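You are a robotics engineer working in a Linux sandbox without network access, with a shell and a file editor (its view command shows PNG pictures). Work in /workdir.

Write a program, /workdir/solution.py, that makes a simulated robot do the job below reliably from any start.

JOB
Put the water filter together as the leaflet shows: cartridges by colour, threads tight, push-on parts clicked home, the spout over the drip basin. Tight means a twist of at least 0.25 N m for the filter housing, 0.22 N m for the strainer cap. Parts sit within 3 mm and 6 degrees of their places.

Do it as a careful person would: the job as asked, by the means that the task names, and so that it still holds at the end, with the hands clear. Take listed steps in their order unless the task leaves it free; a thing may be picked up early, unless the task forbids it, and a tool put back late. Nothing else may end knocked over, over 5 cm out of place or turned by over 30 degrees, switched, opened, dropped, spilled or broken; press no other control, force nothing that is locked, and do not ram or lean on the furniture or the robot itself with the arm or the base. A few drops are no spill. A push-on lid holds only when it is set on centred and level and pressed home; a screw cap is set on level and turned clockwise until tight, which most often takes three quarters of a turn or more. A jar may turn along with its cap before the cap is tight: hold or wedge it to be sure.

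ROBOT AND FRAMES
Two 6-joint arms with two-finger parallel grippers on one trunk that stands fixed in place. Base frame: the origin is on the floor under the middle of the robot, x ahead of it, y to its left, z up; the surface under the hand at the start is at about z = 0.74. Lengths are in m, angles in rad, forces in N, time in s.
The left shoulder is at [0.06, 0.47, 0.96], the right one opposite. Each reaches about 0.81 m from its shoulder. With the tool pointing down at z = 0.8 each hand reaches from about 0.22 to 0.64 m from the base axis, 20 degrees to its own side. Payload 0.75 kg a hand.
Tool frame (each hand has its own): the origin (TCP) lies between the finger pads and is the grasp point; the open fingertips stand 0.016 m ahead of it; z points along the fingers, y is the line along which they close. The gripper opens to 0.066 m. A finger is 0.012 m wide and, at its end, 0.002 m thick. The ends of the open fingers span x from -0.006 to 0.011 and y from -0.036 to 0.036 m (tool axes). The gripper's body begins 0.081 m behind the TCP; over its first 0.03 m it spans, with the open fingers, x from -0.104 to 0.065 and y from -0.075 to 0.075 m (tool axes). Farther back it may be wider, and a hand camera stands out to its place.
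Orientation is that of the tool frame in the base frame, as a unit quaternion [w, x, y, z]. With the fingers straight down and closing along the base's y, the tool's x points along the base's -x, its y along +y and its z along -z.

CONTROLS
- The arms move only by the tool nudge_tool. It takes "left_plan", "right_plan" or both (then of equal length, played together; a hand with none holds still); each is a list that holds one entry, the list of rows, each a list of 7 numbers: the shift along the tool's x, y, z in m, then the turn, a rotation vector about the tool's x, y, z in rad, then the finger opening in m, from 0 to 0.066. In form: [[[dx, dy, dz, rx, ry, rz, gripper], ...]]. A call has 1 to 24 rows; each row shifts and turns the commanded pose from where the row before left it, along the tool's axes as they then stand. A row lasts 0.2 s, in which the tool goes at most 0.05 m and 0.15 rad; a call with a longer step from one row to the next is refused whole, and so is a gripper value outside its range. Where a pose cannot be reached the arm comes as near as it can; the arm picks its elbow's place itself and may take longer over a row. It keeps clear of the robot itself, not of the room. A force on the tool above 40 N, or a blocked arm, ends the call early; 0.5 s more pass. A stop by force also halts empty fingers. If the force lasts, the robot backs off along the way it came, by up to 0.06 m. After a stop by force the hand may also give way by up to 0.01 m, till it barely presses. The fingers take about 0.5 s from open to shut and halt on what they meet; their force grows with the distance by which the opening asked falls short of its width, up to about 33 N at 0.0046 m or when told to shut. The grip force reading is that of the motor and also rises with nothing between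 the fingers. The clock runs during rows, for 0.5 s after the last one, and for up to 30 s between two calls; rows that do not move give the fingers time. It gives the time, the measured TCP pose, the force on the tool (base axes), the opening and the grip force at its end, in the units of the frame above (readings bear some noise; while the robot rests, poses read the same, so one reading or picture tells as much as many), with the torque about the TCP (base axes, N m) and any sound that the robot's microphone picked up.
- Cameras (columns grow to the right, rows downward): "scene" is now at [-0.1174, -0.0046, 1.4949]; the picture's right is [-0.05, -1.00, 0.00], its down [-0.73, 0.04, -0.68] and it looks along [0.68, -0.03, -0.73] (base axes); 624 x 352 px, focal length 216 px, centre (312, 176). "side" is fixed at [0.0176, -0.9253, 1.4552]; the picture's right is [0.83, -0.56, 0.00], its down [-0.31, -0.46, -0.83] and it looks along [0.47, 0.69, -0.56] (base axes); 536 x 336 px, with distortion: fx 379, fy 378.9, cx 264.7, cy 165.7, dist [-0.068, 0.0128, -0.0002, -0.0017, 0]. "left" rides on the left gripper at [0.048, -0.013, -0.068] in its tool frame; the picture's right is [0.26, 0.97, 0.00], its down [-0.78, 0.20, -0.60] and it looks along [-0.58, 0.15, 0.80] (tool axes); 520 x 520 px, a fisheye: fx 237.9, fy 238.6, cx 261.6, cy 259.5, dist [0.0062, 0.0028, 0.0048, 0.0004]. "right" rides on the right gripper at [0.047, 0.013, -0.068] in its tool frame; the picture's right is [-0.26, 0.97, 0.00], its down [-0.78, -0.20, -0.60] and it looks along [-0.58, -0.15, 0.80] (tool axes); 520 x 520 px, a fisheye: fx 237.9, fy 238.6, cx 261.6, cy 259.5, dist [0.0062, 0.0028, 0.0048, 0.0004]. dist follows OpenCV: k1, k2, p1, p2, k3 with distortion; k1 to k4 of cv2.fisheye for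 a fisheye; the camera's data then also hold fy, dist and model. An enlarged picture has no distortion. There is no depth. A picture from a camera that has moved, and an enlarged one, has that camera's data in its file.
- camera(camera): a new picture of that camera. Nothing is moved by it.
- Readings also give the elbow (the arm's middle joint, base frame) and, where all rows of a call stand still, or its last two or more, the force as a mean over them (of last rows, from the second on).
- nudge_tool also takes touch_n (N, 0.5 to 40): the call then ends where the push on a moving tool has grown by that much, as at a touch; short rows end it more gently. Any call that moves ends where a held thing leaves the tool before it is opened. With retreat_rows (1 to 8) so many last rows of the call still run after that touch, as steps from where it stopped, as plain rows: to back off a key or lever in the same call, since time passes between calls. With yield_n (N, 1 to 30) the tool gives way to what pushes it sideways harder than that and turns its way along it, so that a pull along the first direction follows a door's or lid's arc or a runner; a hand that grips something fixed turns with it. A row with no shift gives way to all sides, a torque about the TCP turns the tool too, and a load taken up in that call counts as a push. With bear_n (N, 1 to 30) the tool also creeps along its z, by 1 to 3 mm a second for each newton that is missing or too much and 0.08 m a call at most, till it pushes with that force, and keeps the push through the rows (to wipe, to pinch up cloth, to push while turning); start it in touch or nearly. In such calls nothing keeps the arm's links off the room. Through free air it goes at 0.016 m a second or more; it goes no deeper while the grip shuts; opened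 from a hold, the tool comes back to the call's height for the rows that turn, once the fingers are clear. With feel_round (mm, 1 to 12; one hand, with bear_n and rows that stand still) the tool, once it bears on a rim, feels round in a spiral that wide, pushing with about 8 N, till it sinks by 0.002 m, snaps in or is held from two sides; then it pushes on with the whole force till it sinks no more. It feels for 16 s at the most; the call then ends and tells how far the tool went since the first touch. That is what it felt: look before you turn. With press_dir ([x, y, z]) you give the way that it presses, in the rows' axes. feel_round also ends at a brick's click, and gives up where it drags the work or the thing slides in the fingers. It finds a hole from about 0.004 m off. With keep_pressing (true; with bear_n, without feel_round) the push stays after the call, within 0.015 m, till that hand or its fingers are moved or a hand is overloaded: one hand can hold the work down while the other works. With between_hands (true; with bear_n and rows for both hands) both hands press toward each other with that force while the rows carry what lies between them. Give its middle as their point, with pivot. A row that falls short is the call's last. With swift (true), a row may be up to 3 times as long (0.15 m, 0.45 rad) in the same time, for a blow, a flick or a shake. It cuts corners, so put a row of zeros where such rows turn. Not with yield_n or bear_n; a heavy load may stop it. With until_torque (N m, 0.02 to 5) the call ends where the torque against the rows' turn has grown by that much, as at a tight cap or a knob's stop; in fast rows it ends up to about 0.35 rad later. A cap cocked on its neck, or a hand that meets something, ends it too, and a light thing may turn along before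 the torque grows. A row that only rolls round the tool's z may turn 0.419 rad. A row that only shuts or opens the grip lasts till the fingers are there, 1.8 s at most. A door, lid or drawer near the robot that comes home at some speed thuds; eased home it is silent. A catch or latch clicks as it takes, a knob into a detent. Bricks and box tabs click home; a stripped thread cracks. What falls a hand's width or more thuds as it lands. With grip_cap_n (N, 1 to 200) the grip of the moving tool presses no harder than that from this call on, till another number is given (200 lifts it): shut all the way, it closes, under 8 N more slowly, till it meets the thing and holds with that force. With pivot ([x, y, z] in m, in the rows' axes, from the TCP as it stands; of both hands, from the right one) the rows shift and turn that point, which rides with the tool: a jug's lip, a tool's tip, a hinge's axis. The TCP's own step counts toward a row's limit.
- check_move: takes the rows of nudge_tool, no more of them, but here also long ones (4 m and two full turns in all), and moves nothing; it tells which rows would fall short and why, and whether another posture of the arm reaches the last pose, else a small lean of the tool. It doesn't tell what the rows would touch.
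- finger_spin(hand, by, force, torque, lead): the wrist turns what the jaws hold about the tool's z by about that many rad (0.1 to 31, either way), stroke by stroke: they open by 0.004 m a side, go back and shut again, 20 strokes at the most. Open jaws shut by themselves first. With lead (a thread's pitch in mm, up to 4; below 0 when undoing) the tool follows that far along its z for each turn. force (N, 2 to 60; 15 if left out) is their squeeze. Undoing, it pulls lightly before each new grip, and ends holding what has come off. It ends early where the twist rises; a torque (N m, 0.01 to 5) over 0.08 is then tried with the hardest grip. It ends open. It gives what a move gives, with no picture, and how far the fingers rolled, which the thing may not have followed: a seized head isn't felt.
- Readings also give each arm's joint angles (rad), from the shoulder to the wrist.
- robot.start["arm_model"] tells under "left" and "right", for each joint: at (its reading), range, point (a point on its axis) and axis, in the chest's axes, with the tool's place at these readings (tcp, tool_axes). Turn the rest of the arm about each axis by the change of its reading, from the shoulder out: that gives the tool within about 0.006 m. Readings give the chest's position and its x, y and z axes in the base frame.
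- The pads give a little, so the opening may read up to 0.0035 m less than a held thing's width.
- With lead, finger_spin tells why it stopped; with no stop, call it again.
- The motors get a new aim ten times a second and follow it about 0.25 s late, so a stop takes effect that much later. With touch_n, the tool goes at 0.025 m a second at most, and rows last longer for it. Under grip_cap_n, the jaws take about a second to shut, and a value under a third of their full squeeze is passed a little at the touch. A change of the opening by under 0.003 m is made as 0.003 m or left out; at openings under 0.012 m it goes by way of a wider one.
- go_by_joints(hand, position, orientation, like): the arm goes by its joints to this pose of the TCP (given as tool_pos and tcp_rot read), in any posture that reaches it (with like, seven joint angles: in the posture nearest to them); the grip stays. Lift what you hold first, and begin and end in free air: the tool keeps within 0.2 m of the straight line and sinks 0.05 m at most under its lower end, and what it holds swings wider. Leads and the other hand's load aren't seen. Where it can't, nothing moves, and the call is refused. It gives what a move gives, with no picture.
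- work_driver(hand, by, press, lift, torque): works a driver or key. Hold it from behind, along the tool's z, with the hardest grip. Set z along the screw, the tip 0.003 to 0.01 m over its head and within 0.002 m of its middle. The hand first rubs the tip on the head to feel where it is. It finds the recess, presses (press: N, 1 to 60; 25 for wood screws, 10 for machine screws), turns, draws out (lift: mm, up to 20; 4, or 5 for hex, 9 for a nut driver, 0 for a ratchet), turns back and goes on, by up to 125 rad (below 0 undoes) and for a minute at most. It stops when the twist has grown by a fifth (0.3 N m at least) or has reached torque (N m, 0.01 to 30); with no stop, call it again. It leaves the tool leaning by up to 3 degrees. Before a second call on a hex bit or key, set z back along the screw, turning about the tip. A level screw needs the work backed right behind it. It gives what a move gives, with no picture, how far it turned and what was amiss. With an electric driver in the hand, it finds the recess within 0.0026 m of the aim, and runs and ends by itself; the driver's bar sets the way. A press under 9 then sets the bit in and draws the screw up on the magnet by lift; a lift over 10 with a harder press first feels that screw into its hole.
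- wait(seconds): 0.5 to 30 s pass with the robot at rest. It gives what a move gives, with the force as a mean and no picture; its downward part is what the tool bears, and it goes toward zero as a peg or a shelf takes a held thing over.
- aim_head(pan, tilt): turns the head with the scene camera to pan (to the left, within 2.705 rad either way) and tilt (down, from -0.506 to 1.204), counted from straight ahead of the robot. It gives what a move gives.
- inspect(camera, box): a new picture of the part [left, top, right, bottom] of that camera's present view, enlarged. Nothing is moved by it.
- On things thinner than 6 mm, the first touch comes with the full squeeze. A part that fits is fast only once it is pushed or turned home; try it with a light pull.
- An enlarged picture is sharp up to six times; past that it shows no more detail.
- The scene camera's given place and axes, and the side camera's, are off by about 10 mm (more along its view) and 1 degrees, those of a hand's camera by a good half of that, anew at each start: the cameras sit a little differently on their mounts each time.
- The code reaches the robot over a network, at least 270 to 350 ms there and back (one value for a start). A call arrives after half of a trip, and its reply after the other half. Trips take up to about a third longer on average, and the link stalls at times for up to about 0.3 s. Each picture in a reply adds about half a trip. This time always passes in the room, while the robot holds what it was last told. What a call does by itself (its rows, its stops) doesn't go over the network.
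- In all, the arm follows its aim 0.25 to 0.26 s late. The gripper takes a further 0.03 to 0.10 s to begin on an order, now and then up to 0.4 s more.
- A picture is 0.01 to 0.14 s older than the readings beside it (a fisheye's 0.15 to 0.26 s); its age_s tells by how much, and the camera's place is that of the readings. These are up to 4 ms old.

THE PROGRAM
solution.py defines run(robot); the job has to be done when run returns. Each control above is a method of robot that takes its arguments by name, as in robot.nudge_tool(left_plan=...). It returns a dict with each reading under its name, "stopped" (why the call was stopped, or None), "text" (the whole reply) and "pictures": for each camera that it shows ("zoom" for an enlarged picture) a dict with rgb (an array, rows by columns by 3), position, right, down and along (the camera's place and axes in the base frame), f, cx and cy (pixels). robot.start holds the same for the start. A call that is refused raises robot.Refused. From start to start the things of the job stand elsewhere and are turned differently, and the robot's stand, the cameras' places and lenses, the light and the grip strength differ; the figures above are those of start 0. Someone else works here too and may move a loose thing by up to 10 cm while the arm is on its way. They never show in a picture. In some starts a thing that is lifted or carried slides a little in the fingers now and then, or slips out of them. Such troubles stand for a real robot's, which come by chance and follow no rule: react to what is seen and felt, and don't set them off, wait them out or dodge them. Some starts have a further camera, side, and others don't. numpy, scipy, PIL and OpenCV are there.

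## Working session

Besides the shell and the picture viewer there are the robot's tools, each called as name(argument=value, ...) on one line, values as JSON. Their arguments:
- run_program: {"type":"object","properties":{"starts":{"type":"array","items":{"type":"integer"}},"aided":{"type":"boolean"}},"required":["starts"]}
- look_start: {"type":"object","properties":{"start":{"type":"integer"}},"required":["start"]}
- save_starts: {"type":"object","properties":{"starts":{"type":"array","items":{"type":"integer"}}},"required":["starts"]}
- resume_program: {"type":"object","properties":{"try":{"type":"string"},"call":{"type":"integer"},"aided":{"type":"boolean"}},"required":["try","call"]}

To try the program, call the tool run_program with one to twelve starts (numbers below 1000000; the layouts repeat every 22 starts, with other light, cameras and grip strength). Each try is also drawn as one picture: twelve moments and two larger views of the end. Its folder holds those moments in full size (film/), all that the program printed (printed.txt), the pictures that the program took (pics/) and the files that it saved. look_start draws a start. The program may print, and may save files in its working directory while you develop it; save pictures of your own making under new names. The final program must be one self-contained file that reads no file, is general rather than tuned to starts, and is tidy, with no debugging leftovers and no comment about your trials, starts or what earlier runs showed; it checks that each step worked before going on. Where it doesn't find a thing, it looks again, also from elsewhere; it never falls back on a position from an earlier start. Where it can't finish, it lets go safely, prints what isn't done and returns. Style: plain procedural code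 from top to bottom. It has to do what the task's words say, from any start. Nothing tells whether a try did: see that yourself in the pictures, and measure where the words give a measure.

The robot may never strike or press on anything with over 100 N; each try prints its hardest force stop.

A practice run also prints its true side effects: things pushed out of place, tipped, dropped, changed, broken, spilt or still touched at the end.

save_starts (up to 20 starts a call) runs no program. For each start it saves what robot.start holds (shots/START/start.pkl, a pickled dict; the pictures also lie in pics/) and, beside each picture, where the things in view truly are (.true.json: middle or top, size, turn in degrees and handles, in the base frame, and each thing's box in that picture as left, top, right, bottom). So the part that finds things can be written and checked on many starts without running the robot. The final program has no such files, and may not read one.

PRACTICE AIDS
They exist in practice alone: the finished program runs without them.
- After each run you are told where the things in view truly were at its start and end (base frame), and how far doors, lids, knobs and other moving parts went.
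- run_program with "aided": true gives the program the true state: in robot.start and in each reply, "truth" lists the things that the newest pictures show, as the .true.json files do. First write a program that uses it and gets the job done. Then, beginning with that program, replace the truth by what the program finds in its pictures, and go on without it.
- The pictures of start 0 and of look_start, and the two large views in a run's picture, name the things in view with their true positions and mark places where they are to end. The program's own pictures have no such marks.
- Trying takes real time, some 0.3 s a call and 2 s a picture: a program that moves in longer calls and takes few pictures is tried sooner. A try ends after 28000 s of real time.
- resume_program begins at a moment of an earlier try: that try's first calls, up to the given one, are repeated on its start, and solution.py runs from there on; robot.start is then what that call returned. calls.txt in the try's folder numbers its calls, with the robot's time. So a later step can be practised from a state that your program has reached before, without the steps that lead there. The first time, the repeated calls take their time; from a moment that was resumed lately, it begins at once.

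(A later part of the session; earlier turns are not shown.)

View /workdir/view/a.png

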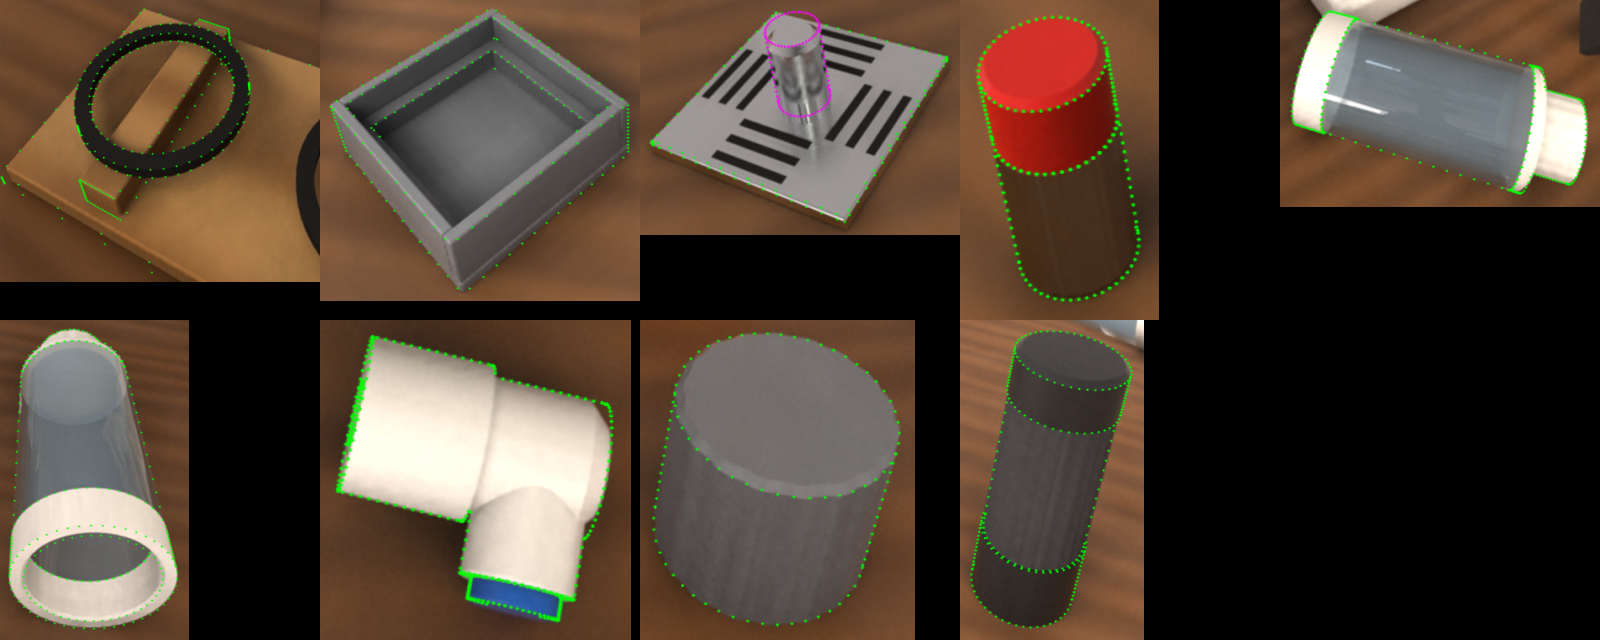

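```bash
cd /workdir; ls -la . src tools exp runs; wc -l src/*.py tools/*.py exp/*.py
```

```text
.:
total 52
drwxr-xr-x 10 agent agent 4096 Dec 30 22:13 .
drwxr-xr-x 22 root  root  4096 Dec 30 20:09 ..
drwxr-xr-x  2 agent agent 4096 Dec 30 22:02 exp
drwxr-xr-x  2 agent agent 4096 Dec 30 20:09 pics
drwxr-xr-x 13 agent agent 4096 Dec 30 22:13 runs
drwxr-xr-x 42 agent agent 4096 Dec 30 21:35 shots
-rw-r--r--  1 agent agent 5620 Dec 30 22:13 solution.py
drwxr-xr-x  2 agent agent 4096 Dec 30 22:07 src
drwxr-xr-x  3 agent agent 4096 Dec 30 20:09 start0
drwxr-xr-x  2 agent agent 4096 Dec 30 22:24 tools
drwxr-xr-x  2 agent agent 4096 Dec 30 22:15 view

exp:
total 16
drwxr-xr-x  2 agent agent 4096 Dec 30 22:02 .
drwxr-xr-x 10 agent agent 4096 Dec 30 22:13 ..
-rw-r--r--  1 agent agent 3351 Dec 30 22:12 lib0.py
-rw-r--r--  1 agent agent 1471 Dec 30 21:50 survey.py

runs:
total 52
drwxr-xr-x 13 agent agent 4096 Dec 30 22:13 .
drwxr-xr-x 10 agent agent 4096 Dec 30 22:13 ..
drwxr-xr-x  4 agent agent 4096 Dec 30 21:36 003_start0
drwxr-xr-x  4 agent agent 4096 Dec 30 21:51 004_start1
drwxr-xr-x  4 agent agent 4096 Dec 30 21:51 004_start2
drwxr-xr-x  4 agent agent 4096 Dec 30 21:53 005_start0
drwxr-xr-x  4 agent agent 4096 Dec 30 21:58 006_start0
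drwxr-xr-x  4 agent agent 4096 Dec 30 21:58 006_start1
drwxr-xr-x  4 agent agent 4096 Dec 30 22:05 007_start0
drwxr-xr-x  4 agent agent 4096 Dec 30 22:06 007_start1
drwxr-xr-x  4 agent agent 4096 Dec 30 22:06 007_start8
drwxr-xr-x  4 agent agent 4096 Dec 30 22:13 008_start0
drwxr-xr-x  4 agent agent 4096 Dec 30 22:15 009_start0

src:
total 28
drwxr-xr-x  2 agent agent  4096 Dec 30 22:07 .
drwxr-xr-x 10 agent agent  4096 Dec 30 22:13 ..
-rw-r--r--  1 agent agent  1622 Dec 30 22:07 a_geometry.py
-rw-r--r--  1 agent agent   314 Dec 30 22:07 b_colours.py
-rw-r--r--  1 agent agent 11731 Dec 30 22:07 c_vision.py

tools:
total 56
drwxr-xr-x  2 agent agent 4096 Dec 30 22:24 .
drwxr-xr-x 10 agent agent 4096 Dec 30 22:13 ..
-rw-r--r--  1 agent agent  740 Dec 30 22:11 armerr.py
-rw-r--r--  1 agent agent 2418 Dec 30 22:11 armfit.py
-rw-r--r--  1 agent agent 2074 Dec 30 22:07 basefit.py
-rw-r--r--  1 agent agent 1567 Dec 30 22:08 basefit2.py
-rw-r--r--  1 agent agent 1699 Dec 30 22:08 bundle.py
-rw-r--r--  1 agent agent  451 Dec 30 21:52 cam.py
-rw-r--r--  1 agent agent 1577 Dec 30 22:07 dev.py
-rw-r--r--  1 agent agent  877 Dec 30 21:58 fr.py
-rw-r--r--  1 agent agent  993 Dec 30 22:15 handgrid.py
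-rw-r--r--  1 agent agent  663 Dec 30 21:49 mont.py
-rw-r--r--  1 agent agent 3096 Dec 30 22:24 partfit.py
-rw-r--r--  1 agent agent  656 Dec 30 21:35 truthtab.py
   77 src/a_geometry.py
    3 src/b_colours.py
  224 src/c_vision.py
   14 tools/armerr.py
   35 tools/armfit.py
   30 tools/basefit.py
   26 tools/basefit2.py
   27 tools/bundle.py
   11 tools/cam.py
   26 tools/dev.py
   17 tools/fr.py
   15 tools/handgrid.py
   14 tools/mont.py
   38 tools/partfit.py
   14 tools/truthtab.py
   63 exp/lib0.py
   32 exp/survey.py
  666 total
```

```bash
cd /workdir; cat src/a_geometry.py src/b_colours.py src/c_vision.py; cat tools/dev.py; cat exp/lib0.py
```

```text
import cv2
import numpy as np
from scipy.optimize import least_squares
from scipy.spatial.transform import Rotation

# ---------------------------------------------------------------- poses

DEG = np.pi / 180
UP = np.array([0.0, 0.0, 1.0])


def turn(vector):
    return cv2.Rodrigues(np.asarray(vector, float))[0]


def turn_vector(R):
    return Rotation.from_matrix(R).as_rotvec()


def rot_x(a):
    return np.array([[1, 0, 0], [0, np.cos(a), -np.sin(a)], [0, np.sin(a), np.cos(a)]])


def rot_y(a):
    return np.array([[np.cos(a), 0, np.sin(a)], [0, 1, 0], [-np.sin(a), 0, np.cos(a)]])


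def rot_z(a):
    return np.array([[np.cos(a), -np.sin(a), 0], [np.sin(a), np.cos(a), 0], [0, 0, 1]])


def pose(p=(0, 0, 0), R=None):
    T = np.eye(4)
    T[:3, 3] = p
    if R is not None:
        T[:3, :3] = R
    return T


def inv(T):
    return pose(-T[:3, :3].T @ T[:3, 3], T[:3, :3].T)


def apply(T, points):
    return np.asarray(points, float) @ T[:3, :3].T + T[:3, 3]


def shifted(T, by):
    return pose(by) @ T


def turned_about(centre, R):
    """The motion that turns the room by R about a point."""
    return pose(centre - R @ centre, R)


def unit(v):
    return v / np.maximum(np.linalg.norm(v, axis=-1, keepdims=True), 1e-12)


def wrap(angle, period=2 * np.pi):
    return (angle + period / 2) % period - period / 2


def heading(v):
    return np.arctan2(v[1], v[0])


def angle_between(a, b):
    return np.arccos(np.clip(unit(a) @ unit(b), -1, 1))


def turn_onto(a, b):
    """The shortest turn that takes direction a to direction b."""
    return turn(unit(np.cross(a, b)) * angle_between(a, b))


COLOURS = dict(unknown=(np.nan,) * 3, table=(78, 50, 30), wood=(128, 92, 50), white=(160, 158, 152), grey=(76, 77, 80),
               black=(26, 26, 26), orange=(160, 72, 20), blue=(24, 58, 125), red=(120, 22, 18), gauze=(48, 38, 32),
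               clear=(72, 86, 92), chrome=(np.nan,) * 3, finger=(26, 25, 25))
# ---------------------------------------------------------------- solids


def cyl(radius, z0, z1, colour, at=(0, 0), hole=0.0, frame=None):
    T = pose([at[0], at[1], (z0 + z1) / 2])
    return dict(round=True, T=T if frame is None else frame @ T, hole=hole, colour=colour,
                half=np.array([radius, radius, (z1 - z0) / 2]))


def box(hx, hy, z0, z1, colour, at=(0, 0), hole=0.0, frame=None):
    return dict(cyl(hx, z0, z1, colour, at, hole, frame), round=False, half=np.array([hx, hy, (z1 - z0) / 2]))


def moved(T, solids):
    return [dict(s, T=T @ s["T"]) for s in solids]


def span(o, d, half, is_round):
    """Where rays enter and leave an endless round or square bar along z."""
    if is_round:
        a = d[:, 0] ** 2 + d[:, 1] ** 2 + 1e-12
        b = (d[:, :2] @ o[:2]) / a
        disc = b * b - (o[:2] @ o[:2] - half[0] ** 2) / a
        root = np.sqrt(np.maximum(disc, 0))
        return np.where(disc > 0, -b - root, np.inf), np.where(disc > 0, -b + root, -np.inf)
    t0, t1 = (-half[:2] - o[:2]) / d[:, :2], (half[:2] - o[:2]) / d[:, :2]
    return np.minimum(t0, t1).max(1), np.maximum(t0, t1).min(1)


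def cast(solids, eye, rays):
    """For each ray the distance to the first solid, its index (-1 for none) and how level its face lies."""
    depth, index, level = np.full(len(rays), np.inf), np.full(len(rays), -1), np.ones(len(rays))
    for i, s in enumerate(solids):
        R, towards = s["T"][:3, :3], s["T"][:3, 3] - eye
        near = np.flatnonzero((rays @ towards) ** 2 >= towards @ towards - s["half"] @ s["half"])
        if not len(near):
            continue
        o, d = -towards @ R, rays[near] @ R + 1e-12
        za, zb = (-s["half"][2] - o[2]) / d[:, 2], (s["half"][2] - o[2]) / d[:, 2]
        cap = np.minimum(za, zb)
        enter, leave = span(o, d, s["half"], s["round"])
        enter, leave = np.maximum(enter, cap), np.minimum(leave, np.maximum(za, zb))
        if s["hole"]:
            h0, h1 = span(o, d, np.full(2, s["hole"]), s["round"])
            enter = np.where((h0 < enter) & (enter < h1), h1, enter)
        hit = (enter < leave) & (enter > 0) & (enter < depth[near])
        depth[near[hit]], index[near[hit]] = enter[hit], i
        level[near[hit]] = np.where(enter[hit] == cap[hit], abs(R[2, 2]), 0.6 * np.hypot(R[2, 0], R[2, 1]))
    return depth, index, level


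def outline(solids, eye):
    """Points along the edges and the silhouettes of solids: place, tangent, length stood for and owner."""
    ring = (np.arange(48) + 0.5) * 2 * np.pi / 48
    radial = np.stack([np.cos(ring), np.sin(ring), 0 * ring], 1)
    along = (np.arange(14)[:, None] + 0.5) / 7 - 1
    out = []
    for i, s in enumerate(solids):
        half, pieces = s["half"], []
        sizes = [half] + ([np.array([s["hole"], s["hole"], half[2]])] if s["hole"] else [])
        if s["round"]:
            for size in sizes:
                for z in (-half[2], half[2]):
                    pieces.append((radial * size[0] + UP * z, np.cross(UP, radial), size[0] * 2 * np.pi / 48))
            o = apply(inv(s["T"]), eye)
            for side in (-1, 1):
                a = heading(o) + side * np.arccos(min(1, half[0] / max(np.hypot(o[0], o[1]), 1e-9)))
                pieces.append((half[0] * rot_z(a)[:, 0] + along * half[2] * UP, UP, half[2] / 7))
        else:
            for size in sizes:
                for k, axis in enumerate(np.eye(3)):
                    for a, b in ((1, 1), (1, -1), (-1, 1), (-1, -1)):
                        pieces.append(((np.roll([0, a, b], k) + along * axis) * size, axis, size[k] / 7))
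        for points, tangent, length in pieces:
            n = len(points)
            out.append((apply(s["T"], points), np.broadcast_to(tangent, (n, 3)) @ s["T"][:3, :3].T,
                        np.full(n, length), np.full(n, i)))
    return [np.concatenate(column) for column in zip(*out)]


# ---------------------------------------------------------------- pictures


def make_view(picture):
    """A picture with its camera: T is the camera's pose, with x to the right, y down and z along the view."""
    axes = np.stack([picture["right"], picture["down"], picture["along"]], 1)
    view = dict(T=pose(picture["position"], Rotation.from_matrix(axes).as_matrix()),
                f=np.array([picture["f"], picture.get("fy", picture["f"])]),
                c=np.array([picture["cx"], picture["cy"]]) - 0.5,
                fisheye=picture["dist"] if picture.get("model") == "fisheye" else None,
                image=cv2.GaussianBlur(np.float32(picture["rgb"]), (0, 0), 0.7))
    view["usable"] = np.zeros(view["image"].shape[:2], np.uint8)
    view["usable"][2:-2, 2:-2] = 1
    if view["fisheye"] is not None:
        rows, columns = np.indices(view["usable"].shape)
        view["usable"][np.hypot(columns - view["c"][0], rows - view["c"][1]) > 1.12 * view["f"][0]] = 0
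    return view


def project(view, points):
    p = apply(inv(view["T"]), points)
    if view["fisheye"] is None:
        return p[..., :2] / np.maximum(p[..., 2:], 1e-4) * view["f"] + view["c"]
    r = np.maximum(np.linalg.norm(p[..., :2], axis=-1, keepdims=True), 1e-9)
    theta = np.arctan2(r, p[..., 2:])
    bent = theta * np.polyval([*view["fisheye"][::-1], 1], np.minimum(theta, 1.3) ** 2)
    return p[..., :2] / r * bent * view["f"] + view["c"]


def sample(image, pixels, how=cv2.INTER_LINEAR):
    """The image at an (n, m, 2) array of pixels; zero outside of it."""
    pixels = np.float32(np.clip(pixels, -50, 5000))
    return np.concatenate([cv2.remap(image, part, None, how) for part in np.array_split(pixels, len(pixels) // 30000 + 1)])


def in_view(view, points):
    return sample(view["usable"], project(view, points)[:, None], cv2.INTER_NEAREST)[:, 0] > 0


def shade(solids, eye, rays):
    """The colour that rays are expected to meet (nan where unknown), with the distance and the solid."""
    depth, index, level = cast(solids, eye, rays)
    table = np.array([COLOURS[s["colour"]] for s in solids] + [COLOURS["unknown"]], float)
    return table[index] * (0.75 + 0.25 * level[:, None]), depth, index


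def visible_edges(view, solids, others):
    """The edges of solids that a view should show, each with the colour step expected across it."""
    eye = view["T"][:3, 3]
    points, tangents, lengths, owner = outline(solids, eye)
    keep = np.flatnonzero(in_view(view, points))
    rays, distance = unit(points[keep] - eye), np.linalg.norm(points[keep] - eye, axis=1)
    across = np.cross(rays, tangents[keep])
    weight = np.clip(np.linalg.norm(across, axis=1) * lengths[keep] / distance * view["f"][0] / 4, 0, 1.5)
    across = unit(across)
    sides = [shade(solids + others, eye, unit(rays + k * across / view["f"][0])) for k in (-0.8, 0.8)]
    own = [(index == owner[keep]) & (abs(depth - distance) < 0.003 + 0.4 * np.array([s["half"][0] for s in solids])[owner[keep]])
           for _, depth, index in sides]
    covered = np.minimum(sides[0][1], sides[1][1]) < distance - 0.012
    step = np.log(sides[1][0]) - np.log(sides[0][0])
    good = (own[0] | own[1]) & ~covered & ~(np.linalg.norm(step, axis=1) < 0.2)
    keep, across = keep[good], across[good]
    pixels = project(view, points[keep])
    tangent = unit(project(view, points[keep] + 1e-4 * tangents[keep]) - pixels)
    normal = tangent[:, ::-1] * [1, -1]
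    normal *= np.sign(np.sum(normal * (project(view, points[keep] + 1e-4 * across) - pixels), 1))[:, None]
    return dict(id=keep, points=points[keep], pixels=pixels, normal=normal, step=step[good], weight=weight[good])


def edge_profiles(view, edges, reach):
    """How much the picture looks like each edge, at half-pixel steps along its normal."""
    offsets = np.arange(-2 * reach - 3, 2 * reach + 4) / 2
    pixels = edges["pixels"][:, None] + offsets[None, :, None] * edges["normal"][:, None]
    colours = sample(view["image"], pixels)
    usable = sample(view["usable"], pixels, cv2.INTER_NEAREST)
    slope = (colours[:, 4:] - colours[:, :-4]) / (colours.mean(1, keepdims=True) + 15)
    expected = np.nan_to_num(unit(edges["step"]))
    size = np.linalg.norm(slope, axis=2)
    along = np.maximum(np.einsum("nkc,nc->nk", slope, expected), 0)
    strength = np.where(np.isnan(edges["step"][:, :1]), 0.6 * size, along ** 3 / (size ** 2 + 1e-9))
    peak = np.zeros_like(strength)
    middle = strength[:, 1:-1]
    peak[:, 1:-1] = (middle >= strength[:, 2:]) & (middle > strength[:, :-2])
    bend = np.minimum(strength[:, 2:] + strength[:, :-2] - 2 * middle, -1e-9)
    where = offsets[3:-3] + np.clip((strength[:, :-2] - strength[:, 2:]) / bend / 4, -0.25, 0.25)
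    score = peak[:, 1:-1] * middle ** 2 / (middle ** 2 + 0.12 ** 2) * usable[:, 1:-5] * usable[:, 5:-1]
    best = np.argsort(-score, 1)[:, :5]
    return np.take_along_axis(where, best, 1), np.take_along_axis(score, best, 1)


def settle_edges(J, where, score, weight, u, prior_at, blurs):
    """Moves the parameters u till the edges lie on peaks of their profiles; returns u and the support."""
    for blur in blurs:
        pull = score * np.exp(-0.5 * ((where - (J @ u)[:, None]) / blur) ** 2)
        total = pull.sum(1) + 1e-9
        w = weight * total / (total + 0.25) / (2 * blur ** 2 + 2)
        u = np.linalg.solve(J.T @ (J * w[:, None]) + np.eye(len(u)), J.T @ (w * (pull * where).sum(1) / total) + prior_at)
    found = (score * np.exp(-0.5 * (where - (J @ u)[:, None]) ** 2)).max(1)
    return u, weight @ found - 0.5 * (u - prior_at) @ (u - prior_at), J.T @ (J * w[:, None])


def twist(u, centre):
    return shifted(turned_about(centre, turn(u[3:])), u[:3])


def fit(views, solids, others, centre, freedom, reach=12, rounds=3):
    """The small motion of solids about centre that lays their edges on those of the pictures.

    The rows of freedom are the motions allowed (shift, then turn), each one standard deviation long.
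    Returns the motion, the share of the expected edges that was found, their number and the information gained.
    """
    freedom = np.asarray(freedom, float)
    total, share, count, information = np.zeros(len(freedom)), 0.0, 0.0, None
    draws = np.random.default_rng(0).normal(size=(24, len(freedom)))
    for stage in range(rounds):
        motion = twist(total @ freedom, centre)
        rows = []
        for view in views:
            edges = visible_edges(view, moved(motion, solids), others)
            if len(edges["id"]) > 3:
                back = apply(inv(motion), edges["points"])
                J = np.stack([np.sum((project(view, apply(twist((total + 0.01 * e) @ freedom, centre), back))
                                      - edges["pixels"]) * edges["normal"], 1) / 0.01 for e in np.eye(len(freedom))], 1)
                rows.append((J, *edge_profiles(view, edges, max(4, reach // 2 ** stage)), edges["weight"]))
        if not rows:
            return np.eye(4), 0.0, 0.0, None
        J, where, score, weight = [np.concatenate(column) for column in zip(*rows)]
        wide = max(4, reach // 2 ** stage) / 2
        starts = [(0 * total, np.geomspace(wide, 0.8, 12)), (0 * total, np.geomspace(1.5, 0.8, 6))]
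        if stage == 0:
            scale = min(1.0, wide / (np.sqrt(np.mean(np.sum(J * J, 1))) + 1e-9))
            starts += [(scale * d, np.geomspace(max(wide / 3, 1), 0.8, 8)) for d in draws]
        u, support, information = max((settle_edges(J, where, score, weight, u, -total, blurs) for u, blurs in starts),
                                      key=lambda result: result[1])
        total = total + u
        count = weight.sum()
        share = (support + 0.5 * total @ total) / count
    return twist(total @ freedom, centre), share, count, information


def free_motions(shift, angle):
    return np.diag([shift] * 3 + [angle] * 3)


import glob,pickle,sys,os,json
_src=''.join(open(f).read() for f in sorted(glob.glob('/workdir/src/*.py')))
exec(compile(_src,'built','exec'),globals())
np.set_printoptions(precision=4,suppress=True,linewidth=200)
def load_pic(path):
    path=path.replace('.png','').replace('.json','')
    p=json.load(open(path+'.json'))
    for k in('position','right','down','along'): p[k]=np.array(p[k])
    p['rgb']=cv2.imread(path+'.png')[:,:,::-1].copy()
    return p
def overlay(view,solids,others=(),scale=2,gain=1.3,crop=False,img=None,col=(0,255,0)):
    im=cv2.resize(np.uint8(np.clip(view['image']*gain,0,255)),None,fx=scale,fy=scale,interpolation=cv2.INTER_CUBIC) if img is None else img
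    e=visible_edges(view,solids,list(others))
    for p,s in zip(e['pixels'],e['step']):
        q=(p+0.5)*scale-0.5
        cv2.circle(im,(int(round(q[0]*16)),int(round(q[1]*16))),12,col if not np.isnan(s[0]) else (255,0,255),-1,cv2.LINE_AA,4)
    if crop and len(e['pixels']):
        lo=np.maximum((e['pixels'].min(0)-15)*scale,0).astype(int); hi=((e['pixels'].max(0)+15)*scale).astype(int)
        im=im[lo[1]:hi[1],lo[0]:hi[0]]
    return im
def sheet(ims,out,cols=3,size=None):
    if size: ims=[cv2.resize(i,None,fx=size/max(i.shape[:2]),fy=size/max(i.shape[:2]),interpolation=cv2.INTER_AREA) for i in ims]
    h=max(i.shape[0] for i in ims); w=max(i.shape[1] for i in ims); rows=(len(ims)+cols-1)//cols
    W=np.zeros((h*rows,w*cols,3),np.uint8)
    for k,i in enumerate(ims): W[(k//cols)*h:(k//cols)*h+i.shape[0],(k%cols)*w:(k%cols)*w+i.shape[1]]=i
    cv2.imwrite(out,W[:,:,::-1])
import numpy as np, time, pickle
from scipy.spatial.transform import Rotation as Rot
np.set_printoptions(precision=4,suppress=True,linewidth=200)
def quat_R(q): return Rot.from_quat([q[1],q[2],q[3],q[0]]).as_matrix()
def R_quat(R):
    q=Rot.from_matrix(R).as_quat(); return [q[3],q[0],q[1],q[2]]
def rv(v): return Rot.from_rotvec(v).as_matrix()
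def lg(R): return Rot.from_matrix(R).as_rotvec()
D=np.diag([-1.,1,-1])
def ori(az,tilt,roll=0): return rv([0,0,np.radians(az)])@rv([0,-np.radians(tilt),0])@D@rv([0,0,np.radians(roll)])
CMD={}; LOG=[]
def rows_to(p0,R0,p1,R1,g,n):
    v=lg(R0.T@R1)/n
    R=R0; rows=[]
    for i in range(n):
        rows.append(list(R.T@(p1-p0)/n)+list(v)+[g]); R=R@rv(v)
    return [[float(x) for x in r] for r in rows]
def init(robot):
    for h in('left','right'): CMD[h]=[np.array(robot.start[h+'_tool_pos']),quat_R(robot.start[h+'_tcp_rot']),0.066]
def go(robot,h,p,R=None,g=None,step=0.04,**kw):
    p=np.array(p,float); p0,R0,g0=CMD[h]
    R=R0 if R is None else R; g=g0 if g is None else g
    n=int(max(1,np.ceil(np.linalg.norm(p-p0)/step),np.ceil(np.linalg.norm(lg(R0.T@R))/0.13)))
    rows=rows_to(p0,R0,p,R,g,n)
    for i in range(0,n,24): r=robot.nudge_tool(**{h+'_plan':[rows[i:i+24]]},**kw)
    CMD[h]=[p,R,g]
    print(h,'cmd',p,'err mm',np.round((np.array(r[h+'_tool_pos'])-p)*1e3,1),'deg',np.round(np.degrees(lg(quat_R(r[h+'_tcp_rot'])@R.T)),1),'F',r[h+'_ft_force'],r['stopped'],list(r['pictures']))
    return r
def keep(tag,r,shot=None):
    d={k:v for k,v in r.items() if k!='pictures'}; d['tag']=tag
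    if shot is not None: d['pics']=shot['pictures']; d['truth']=shot.get('truth')
    LOG.append(d); pickle.dump(LOG,open('log.pkl','wb'))
SIDE={'left':-1,'right':1}
def Ry(a): return rv([0,a,0])
def Rz(a): return rv([0,0,a])
def shoulder(h): return np.array([0.06,-0.47*SIDE[h],0.96])
def fk(h,a):
    B=Rz(a[0]); F=B@Ry(a[1]+a[2]); R=F@Rz(a[3])@Ry(a[4])@Rz(a[5])
    return shoulder(h)+B@Ry(a[1])@[0.05955,0,0.3]+0.3*F[:,2]+0.1998*R[:,2],R
def ik(h,p,R):
    w=p-0.1998*R[:,2]-shoulder(h); a0=np.arctan2(w[1],w[0]); r=np.hypot(w[0],w[1]); d=np.hypot(r,w[2])
    L=np.hypot(0.05955,0.3); off=np.arctan2(0.05955,0.3)
    c=(d*d-L*L-0.09)/(2*L*0.3)
    if abs(c)>1: return None
    e=np.arccos(c); a1=np.arctan2(r,w[2])-np.arctan2(0.3*np.sin(e),L+0.3*np.cos(e))-off; a2=e+off
    M=(Rz(a0)@Ry(a1+a2)).T@R
    a4=np.arccos(np.clip(M[2,2],-1,1)); a3=np.arctan2(M[1,2],M[0,2]); a5=np.arctan2(M[2,1],-M[2,0])
    return np.array([a0,a1,a2,a3,a4,a5])
def joints(r,h):
    q=r[h+'_joint angles']; s=SIDE[h]
    return np.array([s*q[0],q[1],q[3],s*q[4],q[5],s*q[6]])
def goj(robot,h,p,R,g=None):
    a=ik(h,*CMD[h][:2]); b=ik(h,np.array(p),R); g=CMD[h][2] if g is None else g
    n=int(np.ceil(np.abs(b-a).max()/0.06))+1; rows=[]; p0,R0=CMD[h][:2]
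    for k in range(1,n+1):
        p1,R1=fk(h,a+(b-a)*k/n); rows+=rows_to(p0,R0,p1,R1,g,1 if np.linalg.norm(lg(R0.T@R1))<0.14 and np.linalg.norm(p1-p0)<0.048 else 2); p0,R0=p1,R1
    for i in range(0,len(rows),24): r=robot.nudge_tool(**{h+'_plan':[rows[i:i+24]]})
    CMD[h]=[p0,R0,g]
    return r
def scene_zoom(robot,p,X,f):
    d=np.array(X)-p['position']; c=np.array([d@p['right'],d@p['down']])/(d@p['along'])*p['f']+[p['cx'],p['cy']]
    w=624*p['f']/f; hh=352*p['f']/f
    return robot.inspect(camera='scene',box=[c[0]-w/2,c[1]-hh/2,c[0]+w/2,c[1]+hh/2])
```

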